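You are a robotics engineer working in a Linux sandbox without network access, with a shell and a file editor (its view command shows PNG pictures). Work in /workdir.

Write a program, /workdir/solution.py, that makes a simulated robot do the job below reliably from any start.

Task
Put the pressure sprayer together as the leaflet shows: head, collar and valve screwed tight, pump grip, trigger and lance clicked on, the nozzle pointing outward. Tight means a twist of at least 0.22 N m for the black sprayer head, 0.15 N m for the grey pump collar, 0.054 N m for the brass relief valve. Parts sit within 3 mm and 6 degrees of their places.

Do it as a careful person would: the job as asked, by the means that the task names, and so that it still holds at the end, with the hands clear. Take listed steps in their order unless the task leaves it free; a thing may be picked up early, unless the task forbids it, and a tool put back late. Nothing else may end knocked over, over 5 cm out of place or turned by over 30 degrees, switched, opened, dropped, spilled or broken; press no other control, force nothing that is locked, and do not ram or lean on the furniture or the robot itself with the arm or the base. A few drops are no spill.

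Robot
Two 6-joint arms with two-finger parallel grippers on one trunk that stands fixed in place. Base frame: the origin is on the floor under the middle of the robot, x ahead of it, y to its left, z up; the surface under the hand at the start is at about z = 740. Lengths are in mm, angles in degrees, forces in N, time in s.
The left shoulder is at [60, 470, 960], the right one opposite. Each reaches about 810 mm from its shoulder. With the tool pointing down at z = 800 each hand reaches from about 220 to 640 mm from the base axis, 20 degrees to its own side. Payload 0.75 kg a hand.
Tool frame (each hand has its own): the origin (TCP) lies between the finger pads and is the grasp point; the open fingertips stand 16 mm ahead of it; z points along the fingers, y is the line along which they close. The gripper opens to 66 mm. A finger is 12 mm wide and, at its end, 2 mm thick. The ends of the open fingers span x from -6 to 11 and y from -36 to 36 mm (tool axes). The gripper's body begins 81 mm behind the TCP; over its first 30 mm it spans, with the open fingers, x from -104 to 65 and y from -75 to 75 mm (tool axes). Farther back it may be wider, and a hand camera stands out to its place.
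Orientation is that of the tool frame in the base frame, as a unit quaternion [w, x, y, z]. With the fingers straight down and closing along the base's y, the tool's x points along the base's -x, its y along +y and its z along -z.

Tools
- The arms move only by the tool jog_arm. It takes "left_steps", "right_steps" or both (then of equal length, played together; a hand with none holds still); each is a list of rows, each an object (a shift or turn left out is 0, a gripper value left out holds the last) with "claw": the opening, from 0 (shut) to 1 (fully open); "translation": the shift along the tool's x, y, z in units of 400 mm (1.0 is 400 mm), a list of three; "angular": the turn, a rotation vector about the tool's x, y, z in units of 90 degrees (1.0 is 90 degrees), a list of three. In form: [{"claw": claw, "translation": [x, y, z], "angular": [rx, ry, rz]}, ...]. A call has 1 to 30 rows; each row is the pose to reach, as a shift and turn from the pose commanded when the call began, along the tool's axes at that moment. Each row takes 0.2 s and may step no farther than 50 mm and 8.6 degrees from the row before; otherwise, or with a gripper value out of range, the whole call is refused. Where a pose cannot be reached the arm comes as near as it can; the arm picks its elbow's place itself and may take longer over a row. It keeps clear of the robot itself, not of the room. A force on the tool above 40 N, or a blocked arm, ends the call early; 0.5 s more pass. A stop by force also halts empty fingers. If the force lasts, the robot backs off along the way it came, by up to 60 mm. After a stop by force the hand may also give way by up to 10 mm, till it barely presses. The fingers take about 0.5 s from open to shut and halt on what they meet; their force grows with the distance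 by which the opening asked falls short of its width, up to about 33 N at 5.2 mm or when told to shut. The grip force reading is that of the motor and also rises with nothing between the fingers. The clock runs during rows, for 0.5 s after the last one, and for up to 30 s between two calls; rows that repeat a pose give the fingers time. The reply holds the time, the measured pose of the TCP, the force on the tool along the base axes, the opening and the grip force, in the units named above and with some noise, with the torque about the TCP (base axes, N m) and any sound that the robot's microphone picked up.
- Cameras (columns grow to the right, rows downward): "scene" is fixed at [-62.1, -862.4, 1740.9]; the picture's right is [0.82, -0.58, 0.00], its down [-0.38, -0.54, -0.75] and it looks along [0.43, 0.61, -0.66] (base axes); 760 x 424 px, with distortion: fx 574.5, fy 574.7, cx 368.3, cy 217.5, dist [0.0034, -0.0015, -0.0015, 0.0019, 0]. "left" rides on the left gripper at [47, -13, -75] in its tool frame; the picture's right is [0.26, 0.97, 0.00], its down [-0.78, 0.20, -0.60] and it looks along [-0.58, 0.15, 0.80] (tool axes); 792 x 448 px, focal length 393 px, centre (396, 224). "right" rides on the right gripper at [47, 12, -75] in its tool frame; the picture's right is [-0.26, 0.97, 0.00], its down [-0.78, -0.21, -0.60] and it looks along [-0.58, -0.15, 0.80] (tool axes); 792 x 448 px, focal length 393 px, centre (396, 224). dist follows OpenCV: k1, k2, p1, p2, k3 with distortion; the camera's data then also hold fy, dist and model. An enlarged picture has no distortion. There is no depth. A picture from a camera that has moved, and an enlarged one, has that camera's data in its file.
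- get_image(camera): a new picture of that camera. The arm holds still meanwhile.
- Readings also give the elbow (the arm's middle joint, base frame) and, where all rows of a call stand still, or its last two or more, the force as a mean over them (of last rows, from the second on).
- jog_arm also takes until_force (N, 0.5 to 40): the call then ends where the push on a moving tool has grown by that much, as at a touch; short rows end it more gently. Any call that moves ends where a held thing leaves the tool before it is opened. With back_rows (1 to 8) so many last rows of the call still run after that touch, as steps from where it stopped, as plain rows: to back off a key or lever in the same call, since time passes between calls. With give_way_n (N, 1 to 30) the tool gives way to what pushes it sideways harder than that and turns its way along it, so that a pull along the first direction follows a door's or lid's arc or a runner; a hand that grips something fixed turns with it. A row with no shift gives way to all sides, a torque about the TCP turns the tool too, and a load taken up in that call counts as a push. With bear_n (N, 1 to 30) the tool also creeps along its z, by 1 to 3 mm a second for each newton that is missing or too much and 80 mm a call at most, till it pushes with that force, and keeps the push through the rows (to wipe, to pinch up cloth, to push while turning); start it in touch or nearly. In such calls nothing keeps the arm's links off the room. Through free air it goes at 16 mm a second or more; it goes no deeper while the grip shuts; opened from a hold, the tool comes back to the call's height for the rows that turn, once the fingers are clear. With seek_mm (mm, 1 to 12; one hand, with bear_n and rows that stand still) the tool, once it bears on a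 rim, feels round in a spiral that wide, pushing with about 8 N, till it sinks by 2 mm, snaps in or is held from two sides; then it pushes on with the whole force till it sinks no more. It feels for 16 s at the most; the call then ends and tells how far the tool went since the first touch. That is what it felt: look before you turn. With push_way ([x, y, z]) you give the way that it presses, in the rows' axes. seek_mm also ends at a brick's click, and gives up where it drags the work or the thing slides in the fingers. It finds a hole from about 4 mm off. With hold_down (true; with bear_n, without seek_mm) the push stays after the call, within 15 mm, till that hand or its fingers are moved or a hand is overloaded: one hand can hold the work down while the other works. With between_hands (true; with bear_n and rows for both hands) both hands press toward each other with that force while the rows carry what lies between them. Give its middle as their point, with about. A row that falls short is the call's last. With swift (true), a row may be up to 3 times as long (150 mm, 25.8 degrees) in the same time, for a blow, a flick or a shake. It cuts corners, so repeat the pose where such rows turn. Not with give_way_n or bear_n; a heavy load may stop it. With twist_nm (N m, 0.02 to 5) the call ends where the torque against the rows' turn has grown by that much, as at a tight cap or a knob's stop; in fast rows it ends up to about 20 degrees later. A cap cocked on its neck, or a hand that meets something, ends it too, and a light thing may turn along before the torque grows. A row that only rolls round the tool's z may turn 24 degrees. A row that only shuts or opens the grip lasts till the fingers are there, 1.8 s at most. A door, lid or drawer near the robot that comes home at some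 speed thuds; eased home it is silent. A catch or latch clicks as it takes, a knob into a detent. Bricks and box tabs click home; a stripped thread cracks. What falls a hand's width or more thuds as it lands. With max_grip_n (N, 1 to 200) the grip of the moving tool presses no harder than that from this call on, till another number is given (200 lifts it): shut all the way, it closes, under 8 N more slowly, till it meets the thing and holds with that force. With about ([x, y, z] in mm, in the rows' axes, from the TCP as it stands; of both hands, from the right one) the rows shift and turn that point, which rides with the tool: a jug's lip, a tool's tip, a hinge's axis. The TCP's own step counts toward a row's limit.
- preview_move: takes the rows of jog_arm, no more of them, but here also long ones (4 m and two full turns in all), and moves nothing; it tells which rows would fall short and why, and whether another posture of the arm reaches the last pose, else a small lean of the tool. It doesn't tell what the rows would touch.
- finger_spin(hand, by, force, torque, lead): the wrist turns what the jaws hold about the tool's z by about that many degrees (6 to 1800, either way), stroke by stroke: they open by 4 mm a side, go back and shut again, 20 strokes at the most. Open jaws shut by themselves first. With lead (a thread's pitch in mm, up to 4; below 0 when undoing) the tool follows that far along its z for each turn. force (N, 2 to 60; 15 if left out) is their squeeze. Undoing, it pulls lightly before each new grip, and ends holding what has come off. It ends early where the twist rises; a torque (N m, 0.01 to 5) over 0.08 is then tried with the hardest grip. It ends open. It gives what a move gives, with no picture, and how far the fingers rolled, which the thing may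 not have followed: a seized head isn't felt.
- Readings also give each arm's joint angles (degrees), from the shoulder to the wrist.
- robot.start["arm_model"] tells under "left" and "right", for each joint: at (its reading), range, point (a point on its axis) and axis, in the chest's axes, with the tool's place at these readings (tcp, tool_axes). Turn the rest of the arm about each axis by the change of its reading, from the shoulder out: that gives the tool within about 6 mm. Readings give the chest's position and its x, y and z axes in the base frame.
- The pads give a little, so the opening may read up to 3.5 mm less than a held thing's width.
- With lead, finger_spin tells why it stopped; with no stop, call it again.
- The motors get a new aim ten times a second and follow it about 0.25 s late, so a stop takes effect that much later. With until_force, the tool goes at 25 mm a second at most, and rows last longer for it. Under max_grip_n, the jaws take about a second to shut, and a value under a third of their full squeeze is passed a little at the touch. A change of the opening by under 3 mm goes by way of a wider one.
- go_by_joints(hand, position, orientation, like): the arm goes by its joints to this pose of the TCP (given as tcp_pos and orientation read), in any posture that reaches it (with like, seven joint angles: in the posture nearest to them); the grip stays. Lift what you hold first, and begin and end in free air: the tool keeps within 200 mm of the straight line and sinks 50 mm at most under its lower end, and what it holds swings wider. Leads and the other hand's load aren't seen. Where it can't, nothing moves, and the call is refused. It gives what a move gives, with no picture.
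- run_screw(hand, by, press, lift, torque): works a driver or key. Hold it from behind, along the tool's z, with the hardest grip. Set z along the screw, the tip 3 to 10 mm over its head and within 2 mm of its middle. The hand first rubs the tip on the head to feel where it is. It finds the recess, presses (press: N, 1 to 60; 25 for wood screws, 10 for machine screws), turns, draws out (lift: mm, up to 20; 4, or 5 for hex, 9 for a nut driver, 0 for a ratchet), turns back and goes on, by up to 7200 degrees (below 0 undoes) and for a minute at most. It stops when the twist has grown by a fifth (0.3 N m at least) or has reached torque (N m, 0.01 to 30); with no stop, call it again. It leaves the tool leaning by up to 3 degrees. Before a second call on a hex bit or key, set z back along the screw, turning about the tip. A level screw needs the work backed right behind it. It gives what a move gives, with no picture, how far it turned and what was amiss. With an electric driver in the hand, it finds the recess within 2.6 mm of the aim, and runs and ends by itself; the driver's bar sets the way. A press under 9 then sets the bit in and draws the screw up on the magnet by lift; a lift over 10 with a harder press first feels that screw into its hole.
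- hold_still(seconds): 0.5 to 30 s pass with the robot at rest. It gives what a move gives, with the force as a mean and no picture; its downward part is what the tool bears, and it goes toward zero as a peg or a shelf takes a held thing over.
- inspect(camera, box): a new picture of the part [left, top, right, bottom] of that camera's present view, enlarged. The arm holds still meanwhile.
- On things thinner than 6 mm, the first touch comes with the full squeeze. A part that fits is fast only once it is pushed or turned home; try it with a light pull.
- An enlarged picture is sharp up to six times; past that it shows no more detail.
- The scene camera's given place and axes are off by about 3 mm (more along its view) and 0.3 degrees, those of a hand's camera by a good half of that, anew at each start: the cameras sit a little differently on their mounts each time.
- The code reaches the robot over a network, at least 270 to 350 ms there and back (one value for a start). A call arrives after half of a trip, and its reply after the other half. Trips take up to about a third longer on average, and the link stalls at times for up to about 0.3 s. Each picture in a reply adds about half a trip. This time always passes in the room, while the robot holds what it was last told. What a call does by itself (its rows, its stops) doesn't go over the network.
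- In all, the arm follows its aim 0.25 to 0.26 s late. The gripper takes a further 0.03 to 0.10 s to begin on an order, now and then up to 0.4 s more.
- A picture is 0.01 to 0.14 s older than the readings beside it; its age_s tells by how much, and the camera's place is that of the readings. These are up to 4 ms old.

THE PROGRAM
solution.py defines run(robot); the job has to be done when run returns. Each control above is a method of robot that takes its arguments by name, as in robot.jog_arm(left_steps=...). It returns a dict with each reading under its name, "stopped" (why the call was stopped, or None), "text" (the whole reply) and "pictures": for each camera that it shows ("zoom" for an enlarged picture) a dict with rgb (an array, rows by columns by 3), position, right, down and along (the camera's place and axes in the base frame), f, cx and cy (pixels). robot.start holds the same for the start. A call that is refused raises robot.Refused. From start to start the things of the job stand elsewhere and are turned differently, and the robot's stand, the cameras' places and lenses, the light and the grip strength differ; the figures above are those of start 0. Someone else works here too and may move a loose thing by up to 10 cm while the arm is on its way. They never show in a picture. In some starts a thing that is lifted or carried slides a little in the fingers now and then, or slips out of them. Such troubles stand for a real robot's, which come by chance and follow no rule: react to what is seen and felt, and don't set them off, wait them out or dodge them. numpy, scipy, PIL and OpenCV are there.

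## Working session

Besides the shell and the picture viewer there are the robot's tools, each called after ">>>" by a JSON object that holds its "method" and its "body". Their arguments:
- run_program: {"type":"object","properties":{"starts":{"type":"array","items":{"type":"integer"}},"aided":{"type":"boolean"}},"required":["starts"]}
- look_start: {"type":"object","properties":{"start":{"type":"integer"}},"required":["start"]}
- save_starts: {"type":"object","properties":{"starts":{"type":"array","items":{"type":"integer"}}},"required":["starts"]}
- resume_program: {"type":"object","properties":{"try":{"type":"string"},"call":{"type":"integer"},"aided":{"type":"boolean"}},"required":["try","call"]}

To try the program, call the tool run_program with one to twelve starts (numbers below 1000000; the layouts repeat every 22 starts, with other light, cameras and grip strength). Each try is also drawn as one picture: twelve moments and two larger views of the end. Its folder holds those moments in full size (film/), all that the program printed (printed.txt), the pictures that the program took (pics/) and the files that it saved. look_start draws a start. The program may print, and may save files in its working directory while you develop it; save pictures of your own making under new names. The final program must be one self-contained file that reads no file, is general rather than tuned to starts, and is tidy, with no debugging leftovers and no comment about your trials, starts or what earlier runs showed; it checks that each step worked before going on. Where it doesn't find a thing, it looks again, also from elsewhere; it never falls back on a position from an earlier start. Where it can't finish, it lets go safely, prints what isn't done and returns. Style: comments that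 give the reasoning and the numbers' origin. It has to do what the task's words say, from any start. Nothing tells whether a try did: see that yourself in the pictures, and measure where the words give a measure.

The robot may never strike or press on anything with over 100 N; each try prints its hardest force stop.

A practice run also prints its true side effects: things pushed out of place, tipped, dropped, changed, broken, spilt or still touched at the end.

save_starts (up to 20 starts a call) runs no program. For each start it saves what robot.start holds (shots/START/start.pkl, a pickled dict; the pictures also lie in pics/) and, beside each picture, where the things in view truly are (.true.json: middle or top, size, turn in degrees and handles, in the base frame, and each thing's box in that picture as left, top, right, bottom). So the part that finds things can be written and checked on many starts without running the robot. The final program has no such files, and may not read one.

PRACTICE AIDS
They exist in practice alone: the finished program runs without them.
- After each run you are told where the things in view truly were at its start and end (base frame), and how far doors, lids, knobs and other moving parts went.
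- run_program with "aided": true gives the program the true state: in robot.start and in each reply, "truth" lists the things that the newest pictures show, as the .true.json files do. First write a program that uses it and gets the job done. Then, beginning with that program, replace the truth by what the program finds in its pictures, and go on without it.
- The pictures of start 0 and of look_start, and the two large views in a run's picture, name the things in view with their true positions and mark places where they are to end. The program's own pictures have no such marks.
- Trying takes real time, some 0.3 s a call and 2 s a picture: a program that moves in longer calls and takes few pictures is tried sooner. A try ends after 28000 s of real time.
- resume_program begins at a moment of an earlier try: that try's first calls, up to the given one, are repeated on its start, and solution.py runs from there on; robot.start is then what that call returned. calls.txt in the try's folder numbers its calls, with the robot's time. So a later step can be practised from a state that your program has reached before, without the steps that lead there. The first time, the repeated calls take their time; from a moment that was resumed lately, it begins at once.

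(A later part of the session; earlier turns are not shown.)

```bash
cd /workdir && cat src/50_fitting.py src/55_finding.py
```

```text
# --------------------------------------------------------------------------------------
# Fitting the things' edges to pictures
# --------------------------------------------------------------------------------------

CAMERA_PLAY = {"left": 0.5, "right": 0.5, "scene": 1.0}     # mm left over after the calibration
CANDIDATES = 5                                              # picture edges kept for each model point


def in_sight(view, points, things):
    """Which points the view shows, hidden neither by these things nor by the robot."""
    eye = view.frame[:3, 3]
    pixels, depth = view.project(points)
    seen = view.shows(pixels, 2) & (depth > 15)
    if not seen.any():
        return seen
    rays = points - eye
    for thing in things:
        if thing.local is not None:
            frame = thing.pose_in(view)
            towards = carry(frame, thing.middle) - eye
            share = np.clip(rays @ towards / (rays ** 2).sum(1), 0, 1)
            near = seen & (norm(share[:, None] * rays - towards) < thing.radius + 1)
            if near.any():
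                seen[near] = ~Placed(thing.shape, frame).hides(points[near], eye)
    if seen.any():
        seen[seen] = ~view.robot.hides(points[seen], eye, margin=0.8)
    return seen


class Sighting:
    """One thing's visible edge points in one view, and the picture's edges within `reach` of each.

    offsets, strengths: how far along its normal (mm) each candidate lies, and how clear it is.
    slopes: how a point moves along its normal with the thing's twist about its middle.
    normals: those normals in the base frame.
    """

    def __init__(self, view, thing, things, reach):
        frame = thing.pose_in(view)
        eye = view.frame[:3, 3]
        grain = max(norm(carry(frame, thing.middle) - eye) / view.focal, reach / 24, 0.1)   # mm a pixel
        self.view, self.thing, self.grain = view, thing, grain
        rows = Placed(thing.shape, frame).edges(eye, max(2.5 * grain, thing.radius / 30, 0.7))
        rows = rows[in_sight(view, rows[:, 0], things)]
        normals = np.cross(unit(rows[:, 0] - eye), rows[:, 1])
        rows, normals = rows[norm(normals) > 0.25], unit(normals[norm(normals) > 0.25])
        outward = (normals * rows[:, 2]).sum(1)
        self.points, self.normals = rows[:, 0], np.where(outward[:, None] < 0, -normals, normals)
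        self.outline = outward != 0
        self.weights = np.where(self.outline, 1.0, 0.6)
        arms, ways = carry(inverse(frame), self.points) - thing.middle, self.normals @ frame[:3, :3]
        self.slopes = np.c_[np.cross(arms, ways), ways]
        self.offsets = self.strengths = np.zeros((0, CANDIDATES))
        if len(rows):
            self.search(max(int(reach / grain) + 2, 5))

    def search(self, count):
        view, grain = self.view, self.grain
        sideways = np.cross(self.normals, unit(self.points - view.frame[:3, 3]))
        steps, lanes = np.arange(-count - 2, count + 3) * grain, np.arange(-2, 3) * grain
        spots = (self.points[:, None, None] + steps[:, None] * self.normals[:, None, None]
                 + lanes[:, None, None] * sideways[:, None, None])
        strip = view.sample(spots, grain)                       # point, lane, step, colour
        tone = np.log(strip + 14)       # contrast counts by ratio, except in the noise of the darkest tones
        line = tone.mean(1)
        across = norm(line[:, 2:] - line[:, :-2])
        along = norm(tone[:, 3:].mean(1) - tone[:, :2].mean(1))[:, 1:-1] * 2 / 3
        before, here, after = across[:, :-2], across[:, 1:-1], across[:, 2:]
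        clear = here ** 2 / (here ** 2 + 0.07 ** 2 + 6 * along[:, 1:-1] ** 2) * (here / (here + 0.1)) ** 0.5
        clear *= (here > before) & (here >= after)
        offsets = steps[2:-2] + grain * np.clip((after - before) / (4 * here - 2 * after - 2 * before + 1e-9), -1, 1)
        best = np.argsort(-clear * np.exp(-(offsets / steps[-1]) ** 2 / 2), axis=1)[:, :CANDIDATES]
        self.offsets, self.strengths = (np.take_along_axis(a, best, 1) for a in (offsets, clear))

    def matches(self):
        """For each point, from 0 to 1: whether a clear edge lies on it."""
        return (self.strengths * np.exp(-self.offsets ** 2 / (2 * max(0.4, self.grain) ** 2))).max(1, initial=0)


class Fit:
    """Moves things until their edges lie on those in the views.

    `doubts` gives for each thing the spread of its twist about its middle, in its own axes.
    The first view's camera is taken as true; the others may shift by their play.
    Afterwards `quality` is each thing's share of matched edge, and `sureness` its covariance.
    """

    def __init__(self, views, doubts, things):
        self.views, self.movers = [view for view in views if view is not None], list(doubts)
        self.things = [thing for thing in things if thing not in doubts] + self.movers
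        plays = [np.full(3, CAMERA_PLAY[view.camera] if i else 0.01) for i, view in enumerate(self.views)]
        self.spreads = np.concatenate([np.maximum(doubts[thing], 1e-4) for thing in self.movers] + plays)
        self.state, self.random = np.zeros(len(self.spreads)), np.random.default_rng(0)
        self.origins = [thing.local for thing in self.movers], [view.frame for view in self.views]
        reach = max(2.5 * norm(doubts[thing] * np.repeat([thing.radius / 2, 1], 3)) / 1.7 for thing in self.movers)
        reach = min(reach, 16.0) + 1.5
        try:
            while reach > 1.6:
                self.improve(reach, tries=48)
                reach /= 2
            self.improve(1.2, tries=1)
            self.sightings = self.look(1.2)
        finally:
            for view, frame in zip(self.views, self.origins[1]):
                view.frame = frame
        self.quality, self.sureness = {}, {}
        for i, thing in enumerate(self.movers):
            own = [s for s in self.sightings if s.thing is thing]
            self.quality[thing] = sum(s.matches() @ s.weights for s in own) / (sum(s.weights.sum() for s in own) + 5)
            self.sureness[thing] = self.covariance[6 * i:6 * i + 6, 6 * i:6 * i + 6]

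    def look(self, reach):
        return [Sighting(view, thing, self.things, reach) for view in self.views for thing in self.movers]

    def improve(self, reach, tries):
        """Robust least squares from several random beginnings at once; the best end is kept."""
        sightings, blocks = self.look(reach), []
        for s in sightings:
            blocks.append(np.zeros((len(s.points), len(self.state))))
            thing, view = 6 * self.movers.index(s.thing), 6 * len(self.movers) + 3 * self.views.index(s.view)
            blocks[-1][:, thing:thing + 6], blocks[-1][:, view:view + 3] = s.slopes, -s.normals
        slopes = np.vstack(blocks)
        offsets = np.vstack([s.offsets for s in sightings]).T[:, None].astype(np.float32)
        strengths = np.vstack([s.strengths * s.weights[:, None] for s in sightings]).T[:, None].astype(np.float32)
        finest = np.concatenate([np.full(len(s.points), max(0.25, 0.7 * s.grain)) for s in sightings])
        prior = self.spreads ** -2.0
        steps = self.random.normal(size=(tries, len(prior))) * self.spreads * 1.3
        steps[0] = 0
        steps /= np.maximum(1, np.sqrt(((steps @ slopes.T) ** 2).sum(1) / (len(slopes) + 1)) * 2.5 / reach)[:, None]
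        for width in np.geomspace(reach / 3, max(reach / 12, 0.25), 8):
            variance = (np.maximum(width, finest) ** 2).astype(np.float32)
            misses = offsets - (steps @ slopes.T).astype(np.float32)
            likely = strengths * np.exp(np.maximum(-misses ** 2 / (2 * variance), -30))
            total = likely.sum(0) + 0.15                # the chance that the true edge isn't seen
            trust = 0.15 / variance / total             # neighbouring points err together
            pull = (trust * (likely * misses).sum(0)) @ slopes - prior * (self.state + steps)
            curvature = (slopes.T * (trust * likely.sum(0))[:, None]) @ slopes + np.diag(prior)
            steps = steps + 1.3 * np.linalg.solve(curvature, pull[..., None])[..., 0]
        merit = 0.15 * np.log(likely.max(0, initial=0) + 0.15).sum(1) - (self.state + steps) ** 2 @ prior / 2
        self.state = self.state + steps[merit.argmax()]
        self.covariance = np.linalg.inv(curvature[merit.argmax()])
        twists, shifts = np.split(self.state, [6 * len(self.movers)])
        for thing, origin, twist in zip(self.movers, self.origins[0], twists.reshape(-1, 6)):
            thing.local = origin @ shift(*thing.middle) @ twist_pose(twist) @ shift(*-thing.middle)
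        for view, origin, offset in zip(self.views, self.origins[1], shifts.reshape(-1, 3)):
            view.frame = shift(*offset) @ origin


# --------------------------------------------------------------------------------------
# Finding things: the views vote by colour on a grid over the table, and edges decide
# --------------------------------------------------------------------------------------

CELL = 4.0
GRID_CORNER, GRID_CELLS = np.array([200.0, -640.0]), (160, 320)     # all that the hands can reach


def step_up(values, middle, width):
    return np.clip((values - middle) / width + 0.5, 0, 1)


class Tints:
    """A view's colours as logarithms against the bare board, which takes out light and colour cast.

    Pixels that show the robot don't count, nor does a view with too little of the board in it.
    """

    def __init__(self, view):
        self.view, size = view, view.rgb.shape[1::-1]
        spots = np.array(list(itertools.product(range(450, 700, 15), range(-330, 331, 15), [TABLE_Z])), float)
        spots = spots[in_sight(view, spots, [])]
        self.board = np.full(3, 255, np.float32)
        if len(spots) > 25:
            self.board = np.median(view.sample(spots[:, None], 1.0)[:, 0], axis=0) + 1
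        pixels = np.stack(np.meshgrid(*[np.arange(4, length, 8) for length in size]), -1)
        rays, eye = view.rays(pixels.reshape(-1, 2)), view.frame[:3, 3]
        ends = eye + rays * ((eye[2] - TABLE_Z) / np.maximum(-rays[:, 2:], 0.05))
        self.hidden = view.robot.hides(ends, eye, margin=1.0).reshape(pixels.shape[:2]) | (len(spots) <= 25)
        self.behind = ends.reshape(*pixels.shape[:2], 3)

    def free(self, backdrop=None):
        """1 in the pixels that count. `backdrop` tells what of the table's plane may lie behind them."""
        hidden = self.hidden | ~backdrop(self.behind) if backdrop else self.hidden
        return 1 - cv2.resize(cv2.dilate(hidden.astype(np.uint8), np.ones((3, 3))), self.view.rgb.shape[1::-1])

    def likeness(self, colour):
        """From 0 to 1. Wood gets yellower and a little redder as it gets darker; parts lie off that line."""
        red, green, blue = cv2.split(cv2.log(self.view.rgb / self.board + np.float32(0.03)))
        light = (red + green) / 2
        redness, yellowness = red - green, light - blue
        beyond_wood = redness - np.minimum(0.4 * yellowness, 0.4)
        teal = step_up(-beyond_wood, 0.13, 0.1)
        if colour == "teal":
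            return teal * (yellowness < 0.3)
        if colour == "red":
            return step_up(beyond_wood, 0.2, 0.16) * (light > -1.8)
        if colour == "yellow":
            return step_up(yellowness + 1.25 * light - np.clip(redness, 0, 0.2), 0.14, 0.2) * (beyond_wood < 0.05)
        if colour == "black":
            return step_up(-light - 0.9 * np.maximum(yellowness, 0), 0.6, 0.4) * (1 - teal)
        if colour == "pale":
            return step_up(-yellowness - 0.55 * light, 0.09, 0.08) * (1 - teal) * (beyond_wood < 0.1)
        return step_up(-yellowness, -0.08, 0.16)        # the board, against the table


def vote(tints, colour, heights, known=(), backdrop=None):
    """For each cell (x, y, height), the share of the views that show the colour there."""
    sums = np.zeros((len(heights), *GRID_CELLS, 2), np.float32)
    for tint in tints:
        view, free = tint.view, tint.free(backdrop)
        for thing in known:
            pixels, depth = view.project(carry(thing.pose_in(view), thing.skin))
            if (depth > 20).any():
                outline = cv2.convexHull(pixels[depth > 20].astype(np.int32))
                cv2.polylines(cv2.fillConvexPoly(free, outline, 0), [outline], True, 0, 5)
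        layers = cv2.blur(np.dstack([tint.likeness(colour) * free, free]).astype(np.float32), (3, 3))
        lens = np.array([[view.focal, 0, view.centre[0]], [0, view.focal, view.centre[1]], [0, 0, 1]])
        for total, height in zip(sums, heights):
            cells = np.array([[0, CELL, GRID_CORNER[0]], [CELL, 0, GRID_CORNER[1]], [0, 0, height], [0, 0, 1]])
            warp = lens @ inverse(view.frame)[:3] @ cells
            ahead = np.add.outer(warp[2, 1] * np.arange(GRID_CELLS[0]), warp[2, 0] * np.arange(GRID_CELLS[1])) > 20 - warp[2, 2]
            seen = cv2.warpPerspective(layers, warp, GRID_CELLS[::-1], flags=cv2.INTER_LINEAR | cv2.WARP_INVERSE_MAP)
            cv2.add(total, seen, total, ahead.view(np.uint8))
    return np.moveaxis(sums[..., 0] / (sums[..., 1] + 0.7), 0, -1)


def best_views(views, thing, things, count):
    """The views that show the thing largest and most whole, from differing sides."""
    points = carry(thing.pose, thing.skin[::len(thing.skin) // 12])
    others = [other for other in things if other is not thing]
    ways = np.array([view.frame[:3, 3] - thing.centre for view in views])
    worth = np.array([in_sight(view, points, others).mean() ** 2 * view.focal for view in views]) / norm(ways)
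    chosen = []
    while len(chosen) < count and worth.max() > 0:
        chosen.append(views[worth.argmax()])
        way, worth[worth.argmax()] = ways[worth.argmax()], 0
        worth *= np.clip(0.3 + norm(unit(ways) - unit(way)), 0, 1)
    return chosen


class World:
    """The parts and the board, and where they are."""

    def __init__(self):
        self.parts = {part.name: part for part in make_parts()}
        self.fixtures = {fixture.name: fixture for fixture in make_fixtures()}
        self.board = self.fixtures["board"]

    @property
    def things(self):
        return [thing for thing in [*self.parts.values(), *self.fixtures.values()] if thing.local is not None]

    def off_board(self, points):
        """How far the points lie outside the board's outline."""
        return (abs(carry(inverse(self.board.local), points)[..., :2]) - self.board.skin[:, :2].max(0)).max(-1)

    def ground(self, points, margin=0.0):
        return TABLE_Z + BOARD_THICKNESS * (self.off_board(points) < margin)

    def find_board(self, tints):
        """Slides the board's outline over the votes: pale wood inside it, the table's outside."""
        top = TABLE_Z + BOARD_THICKNESS
        votes, best = vote(tints, "board", [top])[..., 0], -np.inf
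        cells = np.stack(np.meshgrid(np.arange(-70, 71) * CELL, np.arange(-125, 126) * CELL, 0, indexing="ij"), -1)
        for yaw in np.arange(-12, 12.1, 1.0):
            self.board.local = spin(yaw)
            outside = self.off_board(cells[:, :, 0])
            inner, outer = (-20 < outside) & (outside < -2), (2 < outside) & (outside < 20)
            contrast = cv2.filter2D(votes, -1, inner / inner.sum() - outer / outer.sum(), borderType=cv2.BORDER_REPLICATE)
            if contrast.max() > best:
                cell = np.array(np.unravel_index(contrast.argmax(), contrast.shape))
                best, guess = contrast.max(), shift(*(GRID_CORNER + cell * CELL), top) @ spin(yaw)
        self.board.local = guess

    def fit_board(self, views):
        if Fit(views, {self.board: spread([0, 0, 0.5], np.array([4, 4, 0]))}, []).quality[self.board] < 0.3:
            raise Trouble("the kit's board is not to be seen")
        for fixture in self.fixtures.values():
            fixture.local = self.board.local

    def on_table(self, points):
        """The table reaches 350 mm from the board's middle towards the robot, and 590 to each side."""
        x, y, _ = np.moveaxis(carry(inverse(self.board.local), points), -1, 0)
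        return (x > -340) & (abs(y) < 570) & (x < np.where((y > 80) & (y < 450), 250, 168))

    def guesses(self, part, tints):
        """The likeliest ways for the part to stand or lie where its colour shows."""
        known = [thing for thing in self.things if thing is not part and thing.radius < 150]
        heights = np.arange(TABLE_Z + 2, TABLE_Z + 2 * part.radius + 20, CELL)
        cells = np.stack(np.meshgrid(*map(np.arange, GRID_CELLS), 0, indexing="ij"), -1) * CELL + np.r_[GRID_CORNER, 0]
        backdrop = self.on_table if part.colour == "pale" else None     # the wall and the leaflet are pale too
        votes = vote(tints, part.colour, heights, known, backdrop) * self.on_table(cells)
        heat = cv2.GaussianBlur((votes ** 3).sum(2), (0, 0), part.radius / CELL / 4)
        inside, around = part.probes()
        reach = np.linspace(-1, 1, 11) * (part.radius / 3 + 6)
        found = []
        for _ in range(3):
            cell = np.array(np.unravel_index(heat.argmax(), heat.shape))
            cv2.circle(heat, cell[::-1].tolist(), int(part.radius / CELL / 2 + 4), 0, -1)
            spots = np.array(list(itertools.product(reach, reach, [0]))) + np.r_[GRID_CORNER + cell * CELL, 0]
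            spots[:, 2] = self.ground(spots)
            for rest in part.rests():
                means = []
                for probes in (inside, around):
                    index = ((spots[:, None] + carry(rest, probes) - np.r_[GRID_CORNER, heights[0]]) / CELL).round()
                    means.append(votes.take(np.ravel_multi_index(index.astype(int).T, votes.shape, "clip")).mean(0))
                merit = means[0] - 0.7 * means[1]
                found.append((merit.max() * (1.25 if rest[2, 2] > 0.99 else 1), shift(*spots[merit.argmax()]) @ rest))
        found.sort(key=lambda guess: -guess[0])
        return [frame for merit, frame in found[:12] if merit > max(0.6 * found[0][0], 0.03)]

    def try_pose(self, part, frame, views, doubt=3.0):
        """Fits the part from this guess, and returns how well it matches."""
        part.local, part.arm = frame, None
        views = best_views(views, part, self.things, 5)
        if not views:
            return 0.0
        # A part stands square unless it lies on its side or on the board's edge.
        outside = self.off_board(carry(frame, part.skin))
        lean = 0.5 if abs(frame[2, 2]) > 0.999 and (outside.max() < -4 or outside.min() > 4) else 9.0
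        doubts = {part: spread([lean, lean, 0 if part.turned else 6], np.array([doubt, doubt, 2.5]))}
        return Fit(views, doubts, self.things).quality[part]

    def find(self, part, tints):
        """Looks for the part in these views. Returns how well it matches where it was put."""
        views, best = [tint.view for tint in tints], (0.0, None)
        if part.name in HOLDERS:
            best = self.try_pose(part, self.board.local @ HOLDERS[part.name], views, 1.5), part.local
        if best[0] < FOUND:
            for rank, guess in enumerate(self.guesses(part, tints)):
                quality = self.try_pose(part, guess, views) - 0.004 * rank
                if quality > best[0]:
                    best = quality, part.local
                if rank == 0 and quality > FOUND + 0.1 and part.local[2, 2] > 0.99 and part.turned:
                    break
        part.local = best[1] if best[0] > FOUND else None
        return best[0]


FOUND = 0.33
```

```bash
cd /workdir && cat src/60_pilot.py dev/hook.py dev/lab.py dev/x5.py dev/o.sh
```

```text
# --------------------------------------------------------------------------------------
# Moving among the things
# --------------------------------------------------------------------------------------

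ROOM = 20.0     # kept clear in long moves: the soft arm strays by up to 11 mm


class Pilot:
    """Plans and makes the arms' moves so that nothing is touched."""

    def __init__(self, rig, world):
        self.rig, self.world = rig, world
        self.random = np.random.default_rng(0)

    def gauge(self, arm, opening=None, ignore=(), load=None, grasp=None, ground=0.0):
        """A function that tells for given joints how far the arm and its load are from everything.

        By default the hand is as it is now. `ground` is added to the distance from the table.
        """
        if opening is None:
            opening, load, grasp = max(arm.width, arm.opening), arm.load, arm.load and arm.load.local
        other = self.rig.other(arm)
        other_body = other.body(other.joints, other.width)
        things = [thing for thing in self.world.things if thing not in ignore and thing is not load and thing.radius < 150]
        skins = [carry(thing.pose, thing.skin) for thing in things]
        centres, radii = np.array([thing.centre for thing in things]), np.array([thing.radius for thing in things])
        leaflet = Placed(self.world.fixtures["leaflet"].shape, self.world.board.local)
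        own = [PALM_SKIN] + [carry(frame, FINGER_SKIN) for frame in finger_frames(opening)]
        own = np.vstack(own + ([carry(grasp, load.skin[::3])] if load else []))

        def room(joints):
            tool, body = arm.tool_at(joints), arm.body(joints, opening)
            if load:
                body = Union(body, Placed(load.shape, tool @ grasp))
            points = carry(tool, own)
            gaps = [(points[:, 2] - self.world.ground(points, 3.0)).min() + ground, leaflet.distance(points).min(),
                    other_body.distance(points).min() - 5, 50]
            near = np.flatnonzero(body.distance(centres) - radii < min(gaps))
            if len(near):
                gaps.append(body.distance(np.vstack([skins[i] for i in near])).min())
            return min(gaps)

        return room

    @staticmethod
    def is_free(arm, room, waypoints):
        """Close to its ends a path may come as near to things as the ends themselves do."""
        ends = [(arm.tool_at(joints)[:3, 3], room(joints)) for joints in (waypoints[0], waypoints[-1])]
        for a, b in zip(waypoints, waypoints[1:]):
            for share in spaced(abs(b - a) @ [600, 500, 400, 200, 200, 100], 25):
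                joints = a + share * (b - a)
                place = arm.tool_at(joints)[:3, 3]
                if room(joints) < min([ROOM] + [gap - 2 + 0.15 * norm(place - end) for end, gap in ends]):
                    return False
        return True

    def route(self, arm, goal, room=None):
        """Waypoints to these joints: straight, else over the things, else by some random detour."""
        room, start = room or self.gauge(arm), arm.joints
        tools = arm.tool_at(start), arm.tool_at(goal)

        def detours():
            yield []
            for back, rise in itertools.product((0, 50), (30, 70, 120, 180, 250)):
                top = min(tool[2, 3] for tool in tools) + rise
                backed = [tool @ shift(z=-back) for tool in tools]
                high = [shift(z=max(0, top - tool[2, 3])) @ tool for tool in backed]
                yield [arm.joints_for(tool) for tool in (backed[0], *high, backed[1])]
                yield [joints - [0, max(0, top - tool[2, 3]) / 500, 0, 0, 0, 0] for joints, tool in zip((start, goal), tools)]
            for _ in range(150):
                offsets = self.random.normal(size=(2, 3)) * [50, 50, 70] + [-10, 0, 90]
                yield [arm.joints_for(shift(*offset) @ tool) for offset, tool in zip(offsets, tools)]

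        for between in detours():
            if all(joints is not None for joints in between) and self.is_free(arm, room, [start, *between, goal]):
                return [*between, goal]
        return None

    def travel(self, arm, tool, pace=None):
        goal = arm.joints_for(tool)
        waypoints = None if goal is None else self.route(arm, goal)
        if waypoints is None:
            raise Trouble(f"no free way for the {arm.side} arm")
        arm.follow([joints - SAG for joints in waypoints], pace or (0.6 if arm.load else 1.0), rest=1)

    @staticmethod
    def glide(arm, tool, pace=0.3, **options):
        """A short straight move; the aim keeps its present lead over the joints."""
        start, joints = arm.tool, arm.joints
        count = int(norm(tool[:3, 3] - start[:3, 3]) / 12) + 1
        line = [arm.joints_for(blend(start, tool, (i + 1) / count), -1.5) for i in range(count)]
        if any(step is None for step in line):
            raise Trouble(f"a straight move leads out of the {arm.side} arm's reach")
        middle, waypoints = arm.solve(arm.aim) - arm.slack - joints, []
        for before, step in zip([joints] + line, line):
            waypoints.append(step + middle + STICTION * np.clip((step - before) / np.radians(0.2), -1, 1))
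        return arm.follow([waypoints[0] - line[0] + joints] + waypoints, pace, rest=1, **options)

    def park(self, arm):
        self.travel(arm, mirrored(arm, *PARKED))

    def watch(self, arm, points, distance=220.0, elevation=25.0, unlike=(), ignore=(), avoid=None):
        """Takes the free hand to where its camera sees these points well, and not along `unlike`."""
        middle, room, found = points.mean(0), self.gauge(arm), []
        other = self.rig.other(arm)
        blockers = Union(other.body(other.joints, other.width), *[Placed(thing.shape, thing.pose) for thing in self.world.things
                         if thing not in ignore and norm(thing.centre - middle) < thing.radius + distance])
        sight = unit(np.array([0, 0, 20]) - arm.mount[:3, 3])       # the gap between the open fingertips
        for azimuth, pitch, roll in itertools.product(range(-180, 180, 15), range(25, 125, 12), (0, 180)):
            axes = tool_axes(azimuth, pitch, roll)
            way = axes @ sight
            for far in (distance, 1.4 * distance):
                eye = middle - far * way
                tool = pose(axes, eye - axes @ arm.mount[:3, 3])
                joints = arm.joints_for(tool, 3) if way[2] < 0 else None
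                if joints is not None:
                    cost = (abs(np.degrees(np.arcsin(-way[2])) - elevation) / 25 + far / distance + norm(joints - arm.joints) / 3
                            + sum(3 * (way @ seen) ** 4 for seen in unlike))
                    found.append((cost, len(found), tool, joints, eye))
        best = []
        for cost, index, tool, joints, eye in sorted(found):
            if len(best) > 2 and cost > sorted(best)[2][0]:
                break
            if room(joints) > ROOM + 10:
                best.append((cost + 6 * blockers.hides(points, eye).mean(), index, tool))
        for _, _, tool in sorted(best)[:5]:
            if self.route(arm, arm.joints_for(tool)):
                return self.travel(arm, tool)
        raise Trouble(f"the {arm.side} hand finds no place to look from")



# ---- dev hooks ----
import sys, pickle, time, builtins
np.set_printoptions(suppress=True,precision=2,linewidth=190)
_out=open('out.txt','w',buffering=1);_log=open('log.pkl','wb');_st={'n':0,'pic':0,'truth':{},'t':0}
def say(*a): builtins.print('[%d p%d %.0fs]'%(_st['n'],_st['pic'],_st['t']),*a,file=_out)
def short(r): return ' | '.join(l for l in r['text'].split('\n') if not l.startswith(('left_','right_','chest','t:','taken')) and 'joints allow' not in l and 'times; it has' not in l)
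class Spy:
    def __init__(s,robot):
        s._r=robot;s.start=robot.start;s.Refused=robot.Refused;s._rec('start',{},robot.start)
    def _rec(s,name,k,r):
        _st['t']=r.get('t',_st['t'])
        for t in r.get('truth') or []: _st['truth'][t['name']]=dict(t,n=_st['n'])
        d={a:b for a,b in r.items() if a not in('pictures','left','right','scene','zoom')}
        d['pictures']={c:dict({a:b for a,b in p.items() if a!='rgb'},file='%03d_%s.png'%(_st['pic'],c)) for c,p in r.get('pictures',{}).items()}
        pickle.dump((name,k,d),_log);_log.flush()
    def __getattr__(s,name):
        def f(**k):
            _st['n']+=1;r=getattr(s._r,name)(**k)
            if r.get('pictures'):_st['pic']+=1
            s._rec(name,k,r)
            if short(r) or r['stopped']:say('  <',name,r['stopped'] or '',short(r))
            return r
        return f
def truth(n):
    for k,t in _st['truth'].items():
        if n in k:return t
def tsay(*ns): say('  TRUE',*['%s %s y%d t%d%s;'%(n,[int(v) for v in truth(n)['centre']],truth(n)['yaw'],truth(n)['tilt'],'' if truth(n)['n']==_st['n'] else '(old)') for n in ns if truth(n)])
import os,glob,json
def _key(start): return '%d_%d_%d'%tuple(np.round(np.array(start['pictures']['scene']['position'])*10))
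def state_of(rig,W): return dict(err={c:rig.errors_of(c).copy() for c in rig.first},arms={s:(a.aim,a.slack,a.opening,a.load and a.load.name) for s,a in rig.arms.items()},
    things={t.name:t.local for t in [*W.parts.values(),*W.fixtures.values()]})
def restore(rig,W,S,arms=True):
    for c,e in S['err'].items():rig.errors_of(c)[:]=e
    for t in [*W.parts.values(),*W.fixtures.values()]:t.local=S['things'][t.name]
    if arms:
        for s,a in rig.arms.items():
            a.aim,a.slack,a.opening,l=S['arms'][s];a.load=l and W.parts[l]
            if l:a.load.arm=a
def checkpoint(label,rig,W,extra=None):
    pickle.dump(dict(state_of(rig,W),n=_st['n'],start=_st['start'],extra=extra),open('cp_%s.pkl'%label,'wb'));say('CHECKPOINT',label,'call',_st['n'])
def begin(robot,resume=None):
    """rig, world, extra; from a checkpoint or the cache"""
    spy=Spy(robot);W=World()
    if resume:
        S=pickle.load(open('/workdir/runs/%s/cp_%s.pkl'%resume,'rb'));now=spy.start;spy.start=pickle.load(open(S['start'],'rb'));rig=Rig(spy)
        _st.update(n=S['n'],start=S['start']);restore(rig,W,S)
        if 'left_tcp_pos' in now:rig.link.readings=now
        else:rig.link.call('hold_still',seconds=.5)
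        return rig,W,S['extra']
    rig=Rig(spy);f='/workdir/cache/'+_key(robot.start);_st['start']=f+'_start.pkl';pickle.dump({k:v for k,v in robot.start.items()},open(_st['start'],'wb'))
    for arm in rig.arms.values():
        q=arm.joints_for(mirrored(arm,*PARKED));arm.follow([q]);arm.go(q)
    if os.path.exists(f+'.pkl'):restore(rig,W,pickle.load(open(f+'.pkl','rb')),False);return rig,W,None
    V=[rig.look('scene')]+[rig.zoom('scene',P,190) for P in ([800,-150,860],[520,250,750],[520,-250,750])]
    for arm in rig.arms.values():
        for s in SURVEY:arm.follow([arm.joints_for(mirrored(arm,*s))],rest=1);V.append(rig.look(arm.side))
        arm.follow([arm.joints_for(mirrored(arm,*PARKED))])
    V=[v for v in V if v];n,pts=calibrate(rig,V);tints=[Tints(v) for v in V];W.find_board(tints);pts=pts[W.on_table(pts)];level(rig,V,pts,W.ground(pts));W.fit_board(V)
    say(n,[(n,round(W.find(W.parts[n],tints),2)) for n in 'flask head seal rod lance barrel strainer grip collar trigger valve'.split()])
    pickle.dump(state_of(rig,W),open(f+'.pkl','wb'));return rig,W,None
_shots=[]
def shot(view,things,occ,label='',focus=None,rad=None,size=300,frame=None):
    if view is None:return
    import copy
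    view=copy.copy(view)
    if frame is not None:view.frame=frame
    c=carry(things[0].pose_in(view),things[0].middle) if focus is None else focus;u,d=view.project(c);r=(rad or things[0].radius*1.2)*view.focal/d;s=size/2/r
    sg=-1 if view.frame[2,1]>0 else 1
    M=np.array([[sg*s,0,size/2-sg*s*u[0]],[0,sg*s,size/2-sg*s*u[1]]]);src=np.ascontiguousarray(view.rgb[:,:,::-1])
    if s<.7:src=cv2.GaussianBlur(src,(0,0),min(.4/s,5))
    im=cv2.warpAffine(src,M,(size,size),flags=cv2.INTER_CUBIC);im=(255*(im/255)**.75).astype(np.uint8)
    for t in things:
        S=Sighting(view,t,occ,1.2)
        for p,m in zip(view.project(S.points)[0],S.matches()):
            q=np.clip(M@np.r_[p,1],-999,9999);cv2.circle(im,(int(q[0]*16),int(q[1]*16)),10,(0,255,0) if m>.3 else (255,0,255),-1,cv2.LINE_AA,4)
    l='%d %s %s'%(_st['n'],view.camera[0],label);cv2.putText(im,l,(2,12),0,.42,(0,0,0),3);cv2.putText(im,l,(2,12),0,.42,(0,255,255),1)
    _shots.append(1);cv2.imwrite('shot_%03d_%d.jpg'%(len(_shots),_st['n']),im)
def show(fit,label='',focus=None,rad=None):
    for v,o in zip(fit.views,fit.state[6*len(fit.movers):].reshape(-1,3)):shot(v,fit.movers,fit.things,label,focus,rad,frame=shift(*o)@v.frame)
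    say('  fit',label,*['%s q%.2f d%s r%s sd%s'%(t.name,fit.quality[t],fit.state[6*i+3:6*i+6].round(1),np.degrees(fit.state[6*i:6*i+3]).round(1),np.sqrt(np.diag(fit.sureness[t]))[3:].round(1)) for i,t in enumerate(fit.movers)],'cam',fit.state[6*len(fit.movers)+3:].round(1))
# ---- experiment helpers ----
SITES={'flask':(142,42.4,9),'strainer':(87,42,10),'seal':(2.2,42,11.5),'head':(30,52,4),'barrel':(116.5,32.2,9),'rod':(130,8,6),'collar':(9.5,42.2,10),'grip':(21,38,8),'valve':(17,15.8,10),'trigger':(16,20.6,10),'lance':(26,15.6,9)}
def grasp_pose(name,az,pitch,roll=0,site=None):
    h,w,d=site or SITES[name];return shift(z=h)@pose(tool_axes(az,pitch,roll))@shift(-2*(pitch!=90),0,-d)
class Lab:
    def __init__(s,robot,resume=None):
        s.rig,s.W,s.extra=begin(robot,resume);s.P=Pilot(s.rig,s.W);s.L,s.R=s.rig.arms.values();s.p=s.W.parts
    def cp(s,l):checkpoint(l,s.rig,s.W)
    def az(s,a,pt):return heading(np.asarray(pt)-a.shoulder)
    def snap(s,a,part,pts=None,m=8):return s.rig.zoom(a if isinstance(a,str) else a.side,carry(part.pose,part.skin) if pts is None else pts,m)
    def pick(s,a,name,pitch,roll=0,az=None,site=None,grip=200,lift=40):
        part=s.p[name];az=s.az(a,part.centre) if az is None else az;w=(site or SITES[name])[1]
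        G=grasp_pose(name,az-heading(part.pose[:3,0]),pitch,roll,site);a.opening=min(66,w+24)
        say('PICK',name,'room',s.P.gauge(a,a.opening,[part])(a.joints_for(part.pose@G)))
        s.P.travel(a,part.pose@G@shift(z=-45))
        show(Fit([s.snap(a,part)],{part:spread([.5,.5,0 if part.turned else 2],np.array([1.5,1.5,.7]))},s.W.things),'pre '+name)
        T=part.pose@G;s.P.glide(a,T@shift(z=-12));a.settle(T@shift(z=-12),spread(2,2.5));s.P.glide(a,T);n=_st['n'];a.settle(T,spread(1.5,1.3),(0,0,10),8);say(' settled',_st['n']-n,a.miss(T,(0,0,10),a.joints)[3:])
        a.set_fingers(w+5);a.set_fingers(0,max_grip_n=grip);say(' width',a.width,'force',a.reading('grasp_force'))
        part.local,part.arm,a.load=inverse(a.tool)@part.pose,a,part
        if lift:s.P.glide(a,shift(z=lift)@a.tool);say(' lifted; width',a.width,'F',a.reading('force'))
    def drop(s,a,extra=16,back=35):
        part=a.load;part.local,part.arm,a.load=part.pose,None,None
        a.set_fingers(a.width+extra,max_grip_n=200)
        if back:s.P.glide(a,a.tool@shift(z=-back))
    def goal(s,a,F,az=None):
        """tool pose that puts the held part's axis on frame F with the tool heading az (None: as now)"""
        part=a.load
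        if az is None:
            now=part.pose;return pose(swing(now[:3,2],F[:3,2])@now[:3,:3],F[:3,3])@inverse(part.local)
        T=F@inverse(part.local);d=T[:3,2] if T[2,2]>-.97 else -T[:3,0]
        return F@spin(az-heading(d))@inverse(part.local)
    def both(s,a,base,label,dp=spread([4,4,0],2.),db=spread([.3,.3,0],1.5),focus=None):
        part=a.load;o=s.rig.other(a);pts=np.vstack([carry(part.pose,part.skin),focus+np.array([[25,25,0],[-25,-25,-25]])])
        dp=dp.copy();db=db.copy();dp[2]=0 if part.turned else dp[0];db[2]=0 if base.turned else .04
        f=Fit([s.snap(a,part,pts),s.snap(o,part,pts)],{part:dp,base:db},s.W.things);show(f,label,(pts.min(0)+pts.max(0))/2,max(35,np.ptp(pts[:,2])*.6))
    def rel(s,a,F):
        X=inverse(F)@a.load.pose;return np.r_[F[:3,:3]@X[:3,3],angle_between(X[:3,2],UP)].round(1)
    def bring(s,a,base,M,az=None,gap=12):
        F=base.pose@M;o=s.rig.other(a);az=s.az(a,F[:3,3]) if az is None else az
        s.P.travel(a,s.goal(a,F@shift(z=gap+25),az));s.P.glide(a,s.goal(a,F@shift(z=gap)))
        ring=Lathe.circle(1,.6)*(norm(a.load.skin[:,:2]).min()+8)
        o.opening=66;s.P.watch(o,carry(F,np.vstack([ring+[0,0,2],ring+[0,0,gap+5],ring+[0,0,gap+15]])),unlike=[unit(F[:3,3]-a.camera_at(a.joints)[:3,3])],ignore=[a.load],elevation=20)
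        s.both(a,base,'in hand',focus=F[:3,3])
    def lower(s,a,base,M,depth,tol=.6,step=3,hover=2):
        F=base.pose@M;pt=a.load.local[:3,3];n=_st['n']
        s.P.glide(a,s.goal(a,F@shift(z=hover+5)))
        a.settle(s.goal(a,F@shift(z=hover)),spread(1.5,np.array([tol,tol,1.5])),pt);say(' hover',_st['n']-n,s.rel(a,F))
        for z in np.arange(hover-step,-depth-.01,-step):
            T=s.goal(a,F@shift(z=s.rel(a,F)[2]-step));a.nudge(a.step_towards(T,pt,spread(3,np.array([1.2,1.2,1.5]))));say('   aim',z,s.rel(a,F),'F',a.reading('force'))
    def see(s,o,name,label='',d=spread([3,3,0],2.),**k):
        part=s.p[name];d=d.copy();d[2]=0 if part.turned else .1
        show(Fit([s.snap(o,part),s.snap(s.rig.other(o),part)],{part:d},s.W.things),label or name,**k);X=inverse(s.p['flask'].pose)@part.pose;say(' ',name,'on flask',X[:3,3].round(1),'tilt %.1f yaw %.0f'%(angle_between(X[:3,2],UP),heading(part.pose[:3,0])));tsay(name,'flask')
def run(robot):
    s=Lab(robot);L,R,P,p=s.L,s.R,s.P,s.p;fl=p['flask']
    s.pick(L,'flask',60)
    F=shift(335,-10,740);P.travel(L,s.goal(L,F@shift(z=35),-60));P.watch(R,carry(fl.pose,fl.skin[::200]),300,ignore=[fl])
    show(Fit([s.snap(L,fl),s.snap(R,fl)],{fl:spread([4,4,0],2.)},s.W.things),'flask held');tsay('flask');say(s.rig.link.call('hold_still',seconds=1)['left_mean force'])
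    P.glide(L,s.goal(L,F@shift(z=8)))
    for i in range(5):say(s.rel(L,F),L.reading('force'));P.glide(L,shift(z=-3)@L.tool)
    s.drop(L);s.see(R,'flask');s.cp('flask')
    s.pick(L,'strainer',80);s.bring(L,fl,shift(z=150));tsay('strainer');s.cp('strainer')
    s.lower(L,fl,shift(z=150),9)
#!/bin/bash
# o.sh [run] : out.txt + montage of shots
cd /workdir; r=${1:-$(ls -d runs/* | tail -1)}; cat $r/out.txt | sed 's/  */ /g; s/\[ /[/g; s/ \]/]/g; s/np.float64//g; s/np.int64//g' | cut -c1-260; ./py - <<P
import glob;from mont import mont
f=sorted(glob.glob('$r/shot_*.jpg'))[-${2:-20}:]
if f:mont(f,'v/a.png',min(5,len(f)))
P
```

```bash
cd /workdir && cat dev/replay.py; ls runs; ls runs/016_start23; dev/o.sh | tail -40; df -h /workdir
```

```text
import pickle,cv2,numpy as np,glob,sys
from core import *
from mont import mont,plot
np.set_printoptions(suppress=True,precision=2,linewidth=190)
def load(run):
    L=[];f=open(run+'/log.pkl','rb')
    while True:
        try:L.append(pickle.load(f))
        except Exception:return L
def withpics(run,r):
    r=dict(r);r['pictures']={c:dict(p,rgb=cv2.imread(picfile(run,p['file']))[:,:,::-1]) for c,p in r['pictures'].items()};return r
class Fake:
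    def __init__(s,start):s.start=start
def views_of(run,L,rig,lo=1,hi=9999):
    V={}
    for n,k,r in L[1:]:
        if 'left_tcp_pos' in r:rig.link.readings=r
        for c,p in r['pictures'].items():
            i=int(p['file'].split('_')[0])
            if lo<=i<=hi:V[i]=View(rig,k['camera'],withpics(run,r)['pictures'][c])
    return V
def open_run(run):
    L=load(run);rig=Rig(Fake(withpics(run,L[0][2])))
    try:
        e=pickle.load(open(run+'/cal.pkl','rb'))
        for c in e:rig.errors_of(c)[:]=e[c]
    except FileNotFoundError:pass
    return L,rig

_files={}
def picfile(run,f):
    i=int(f.split('_')[0]) if isinstance(f,str) else f
    if i==0:return run+'/pics/'+f
    if run not in _files:_files[run]=sorted(glob.glob(run+'/pics/*.png'),key=lambda x:int(x.split('/')[-1].split('_')[0]))[3:]
    return _files[run][i-1]
def rectify(v,O,ex,ey,xr,yr,s,step=5,gamma=1):
    xs=np.arange(xr[0],xr[1],1/s);ys=np.arange(yr[1],yr[0],-1/s)
    P=np.asarray(O)+xs[None,:,None]*ex+ys[:,None,None]*ey;u=v.project(P)[0].astype(np.float32)
    im=cv2.remap(v.rgb[:,:,::-1],u[...,0],u[...,1],cv2.INTER_CUBIC);im=(255*(im/255)**gamma).astype(np.uint8);g=im.copy()
    for x in np.arange(np.ceil(xr[0]/step)*step,xr[1],step):cv2.line(g,(int(round((x-xr[0])*s)),0),(int(round((x-xr[0])*s)),9999),(255,0,0) if x%(2*step)==0 else (255,255,0))
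    for y in np.arange(np.ceil(yr[0]/step)*step,yr[1],step):cv2.line(g,(0,int(round((yr[1]-y)*s))),(9999,int(round((yr[1]-y)*s))),(255,0,0) if y%(2*step)==0 else (255,255,0))
    im=cv2.addWeighted(im,.72,g,.28,0)
    for x in np.arange(np.ceil(xr[0]/step/2)*step*2,xr[1],step*2):cv2.putText(im,'%d'%x,(int((x-xr[0])*s)-6,10),0,.35,(255,0,0))
    for y in np.arange(np.ceil(yr[0]/step/2)*step*2,yr[1],step*2):cv2.putText(im,'%d'%y,(0,int((yr[1]-y)*s)+4),0,.35,(255,0,0))
    return im
def hcat(ims):
    h=max(i.shape[0] for i in ims);return np.hstack([np.pad(i,((0,h-i.shape[0]),(0,2),(0,0))) for i in ims])
def vcat(ims):
    w=max(i.shape[1] for i in ims);return np.vstack([np.pad(i,((0,2),(0,w-i.shape[1]),(0,0))) for i in ims])
def draw(view,things,occ=None,size=400,focus=None,margin=1.15,gamma=.8,flip=True,shiftcam=None,rad=None):
    """crop round the focus with model edges as dots"""
    occ=occ if occ is not None else things;focus=things[0] if focus is None else focus
    c=carry(focus.pose_in(view),focus.middle) if hasattr(focus,'middle') else np.asarray(focus,float);u,d=view.project(c);r=(rad or focus.radius*margin)*view.focal/d;s=size/2/r
    sg=-1 if flip and view.frame[2,1]>0 else 1
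    M=np.array([[sg*s,0,size/2-sg*s*u[0]],[0,sg*s,size/2-sg*s*u[1]]]);src=view.rgb[:,:,::-1]
    if s<.7:src=cv2.GaussianBlur(src,(0,0),.4/s)
    im=cv2.warpAffine(np.ascontiguousarray(src),M,(size,size),flags=cv2.INTER_CUBIC);im=(255*(im/255)**gamma).astype(np.uint8)
    for t in things:
        S=Sighting(view,t,occ,1.2)
        for p,m,o in zip(view.project(S.points)[0],S.matches(),S.outline):
            q=M@np.r_[p,1];cv2.circle(im,(int(q[0]*16),int(q[1]*16)),14,((0,255,0) if o else (255,255,0)) if m>.3 else (255,0,255),-1,cv2.LINE_AA,4)
    return im
def truths(L,upto=10**9):
    T={}
    for n,k,r in L[:upto+1]:
        for t in r.get('truth') or []:T[t['name']]=t
    return lambda n:next((t for k,t in T.items() if n in k),None)
def surveyed(run):
    L,rig=open_run(run);V=list(views_of(run,L,rig,1,26).values());T=truths(L,52)
    e,pts=pickle.load(open(run+'/cal2.pkl','rb'))
    for c in e:rig.errors_of(c)[:]=e[c]
    for v in V:v.place(rig)
    W=World();tints=[Tints(v) for v in V];W.find_board(tints);pts=pts[W.on_table(pts)];level(rig,V,pts,W.ground(pts));W.fit_board(V)
    return L,rig,V,T,W,tints
def crop(view,c,rad,size,img=None):
    u,d=view.project(c);s=size/2/(rad*view.focal/d);sg=-1 if view.frame[2,1]>0 else 1
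    return cv2.warpAffine(np.ascontiguousarray(view.rgb[:,:,::-1] if img is None else img),np.array([[sg*s,0,size/2-sg*s*u[0]],[0,sg*s,size/2-sg*s*u[1]]]),(size,size))
003_start7
004_start7
005_start7
006_start7
007_start3
007_start7
008_start3
008_start7
009_start3
009_start7
010_start7
011_start7
012_start7
013_start22
013_start23
013_start24
013_start25
013_start26
013_start27
013_start28
013_start29
013_start30
013_start31
013_start32
014_start23
014_start24
015_start23
015_start24
016_start23
calls.txt
cp_flask.pkl
cp_strainer.pkl
film
film.png
log.pkl
out.txt
pics
printed.txt
shot_001_56.jpg
shot_002_66.jpg
shot_003_66.jpg
shot_004_77.jpg
shot_005_77.jpg
shot_006_79.jpg
shot_007_89.jpg
shot_008_89.jpg
solution.py
[54 p26 87s] {'left': (1533), 'right': (1576), 'scene': (470)} [('flask', (0.68)), ('head', (0.68)), ('seal', (0.69)), ('rod', (0.63)), ('lance', (0.52)), ('barrel', (0.59)), ('strainer', (0.58)), ('grip', (0.59)), ('collar', (0.62)), ('trigger', (0.66)), ('va
[54 p26 87s] PICK flask room 50
[56 p27 121s] fit pre flask flask q0.74 d[-0.3 -0.3 0.5] r[-0. -0.1 0.] sd[0.5 0.4 0.3] cam []
[59 p27 127s] settled 1 [-0.64 -0.26 0.17]
[61 p27 130s] width 41.7 force 32.9
[62 p27 132s] lifted; width 41.4 F [-0.3, -1.1, -8.5]
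[66 p29 140s] fit flask held flask q0.62 d[-0.5 -0.7 -0.1] r[-1.6 -0.4 -0.] sd[0.3 0.2 0.2] cam [0.2 -0.5 -0.5]
[66 p29 140s] TRUE flask [333, -6, 836] y-76 t1;
[67 p29 143s] [4.49, -7.82, -4.8]
[68 p29 144s] [3.4 -1.5 11.7 0.6] [0.0, -1.6, -0.5]
[69 p29 146s] [4.1 -0.4 9. 0.6] [0.6, -0.6, 0.5]
[70 p29 147s] [4.7 -0.7 6.8 0.6] [0.9, -1.5, 0.9]
[71 p29 149s] [4.6 -0.2 2.7 0.6] [0.1, -1.5, -0.8]
[72 p29 150s] [5.3 -0.6 0.9 0.7] [1.5, -2.7, 1.5]
[77 p31 155s] fit flask flask q0.66 d[-0.6 0.3 -0.2] r[0.6 0.9 -0.] sd[0.1 0.2 0.1] cam [-0.1 0.3 0.2]
[77 p31 155s] flask on flask [0. 0. 0.] tilt 0.0 yaw -14
[77 p31 155s] TRUE flask [341, -11, 815] y-75 t0; flask [341, -11, 815] y-75 t0;
[77 p31 155s] CHECKPOINT flask call 77
[77 p31 155s] PICK strainer room 50
[79 p32 161s] fit pre strainer strainer q0.65 d[-0.1 -0.7 0.] r[0.1 0.1 -0.] sd[0.3 0.1 0.3] cam []
[81 p32 165s] settled 0 [-0.41 -0.87 -0.47]
[83 p32 168s] width 40.8 force 33.2
[84 p32 170s] lifted; width 40.8 F [0.0, -0.4, -4.8]
[89 p34 179s] fit in hand strainer q0.64 d[0.2 -0.4 -0.4] r[0.3 0.2 0.] sd[0.2 0.1 0.2] flask q0.72 d[0.1 -0.1 -0.5] r[0. 0. 0.] sd[0.3 0.4 0.3] cam [-0.1 -0.4 -0.]
[89 p34 179s] TRUE strainer [343, -10, 943] y9 t1;
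[89 p34 179s] CHECKPOINT strainer call 89
[111 p34 209s] hover 22 [-0. 0.1 1.1 0.7]
[112 p34 211s] aim -1.0 [1.5 0.2 1.2 0.4] F [-1.3, 2.8, 0.7]
[113 p34 212s] aim -4.0 [1. 0.4 -1. 0.7] F [-4.8, 5.5, -0.9]
[114 p34 213s] aim -7.0 [-1. 0.4 -5.6 1.2] F [-5.7, 9.5, -2.5]
Filesystem      Size  Used Avail Use% Mounted on
/dev/vda        252G  2.1G   80G   3% /
```

View /workdir/v/a.png

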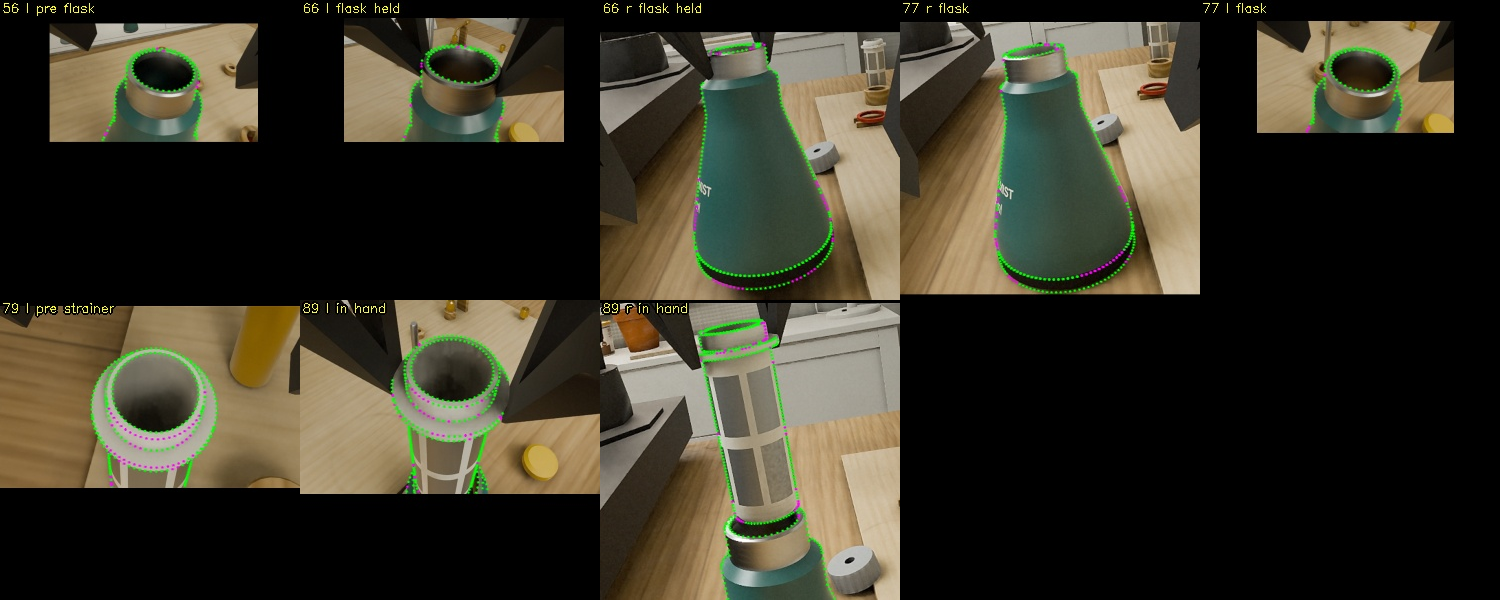

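View /workdir/start0/pics/000_scene.png

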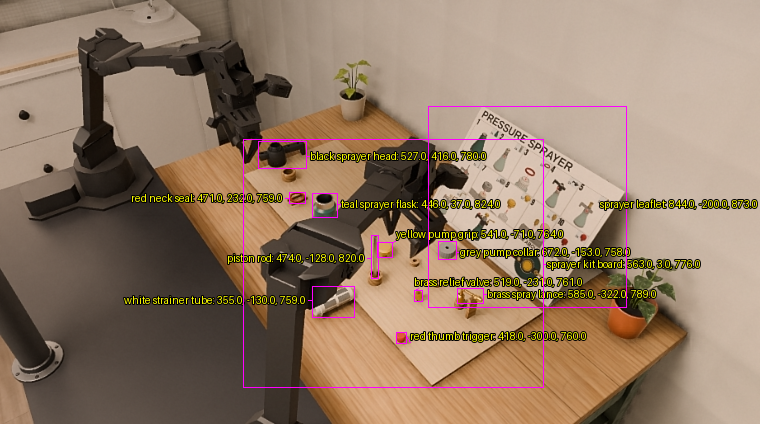

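```bash
cd /workdir && ls runs/016_start23/pics | head -12; cat shots/1/pics/*scene*.true.json | head -c 3500; tail -45 runs/016_start23/calls.txt | cut -c1-150 | head -24
```

```text
000_left.json
000_left.png
000_right.json
000_right.png
000_scene.json
000_scene.png
006_scene.json
006_scene.png
007_zoom.json
007_zoom.png
008_zoom.json
008_zoom.png
{"time_s": 0.0, "things": [{"name": "teal sprayer flask", "centre": [486.0, 43.0, 824.0], "size": [104.0, 104.0, 150.0], "yaw": -66.0, "tilt": 0, "foot_top_z": [749.0, 899.0], "box": [325, 179, 376, 260]}, {"name": "white strainer tube", "centre": [512.0, 429.0, 797.0], "size": [42.0, 42.0, 96.0], "yaw": 64.0, "tilt": 0, "foot_top_z": [749.0, 845.0], "box": [220, 346, 256, 403]}, {"name": "red neck seal", "centre": [470.0, 270.0, 759.0], "size": [42.0, 42.0, 4.0], "yaw": -90.0, "tilt": 0, "foot_top_z": [757.0, 761.0], "box": [300, 311, 325, 332]}, {"name": "brass pump barrel", "centre": [590.0, 378.0, 808.0], "size": [33.0, 33.0, 118.0], "yaw": 150.0, "tilt": 0, "foot_top_z": [749.0, 867.0], "box": [194, 297, 227, 361]}, {"name": "piston rod", "centre": [470.0, -90.0, 820.0], "size": [20.0, 20.0, 142.0], "yaw": -90.0, "tilt": 0, "foot_top_z": [749.0, 891.0], "box": [375, 156, 382, 205]}, {"name": "black sprayer head", "centre": [617.0, 183.0, 780.0], "size": [140.0, 54.0, 62.0], "yaw": 157.0, "tilt": 0, "foot_top_z": [749.0, 811.0], "box": [235, 239, 289, 288]}, {"name": "grey pump collar", "centre": [386.0, 162.0, 754.0], "size": [43.0, 43.0, 17.0], "yaw": 158.0, "tilt": 16, "foot_top_z": [738.0, 770.0], "box": [366, 281, 390, 305]}, {"name": "yellow pump grip", "centre": [309.0, -132.0, 755.0], "size": [38.0, 38.0, 30.0], "yaw": -14.0, "tilt": 0, "foot_top_z": [740.0, 770.0], "box": [443, 203, 461, 219]}, {"name": "brass relief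 valve", "centre": [478.0, -359.0, 761.0], "size": [16.0, 16.0, 25.0], "yaw": -57.0, "tilt": 0, "foot_top_z": [749.0, 774.0], "box": [405, 144, 410, 155]}, {"name": "red thumb trigger", "centre": [657.0, -86.0, 760.0], "size": [21.0, 21.0, 23.0], "yaw": -86.0, "tilt": 0, "foot_top_z": [749.0, 772.0], "box": [298, 186, 307, 197]}, {"name": "brass spray lance", "centre": [580.0, -285.0, 789.0], "size": [66.0, 16.0, 76.0], "yaw": -90.0, "tilt": 0, "foot_top_z": [751.0, 827.0], "box": [356, 130, 368, 162]}, {"name": "sprayer kit board", "centre": [560.0, 40.0, 776.0], "size": [840.0, 320.0, 71.0], "yaw": -90.0, "tilt": 0, "foot_top_z": [740.0, 811.0], "box": [122, 137, 437, 435]}]}70 147.2 s jog_arm
71 148.7 s jog_arm
72 150.2 s jog_arm
73 151.6 s jog_arm
74 153.0 s jog_arm
75 154.9 s jog_arm
76 155.3 s inspect
77 155.8 s inspect
78 160.6 s jog_arm
79 161.0 s inspect
80 163.3 s jog_arm
81 164.9 s jog_arm
82 166.4 s jog_arm
83 168.0 s jog_arm
84 170.3 s jog_arm
85 175.8 s jog_arm
86 177.6 s jog_arm
87 179.3 s jog_arm
88 179.7 s inspect
89 180.2 s inspect
90 182.1 s jog_arm
91 183.5 s jog_arm
92 184.7 s jog_arm
93 186.0 s jog_arm
```

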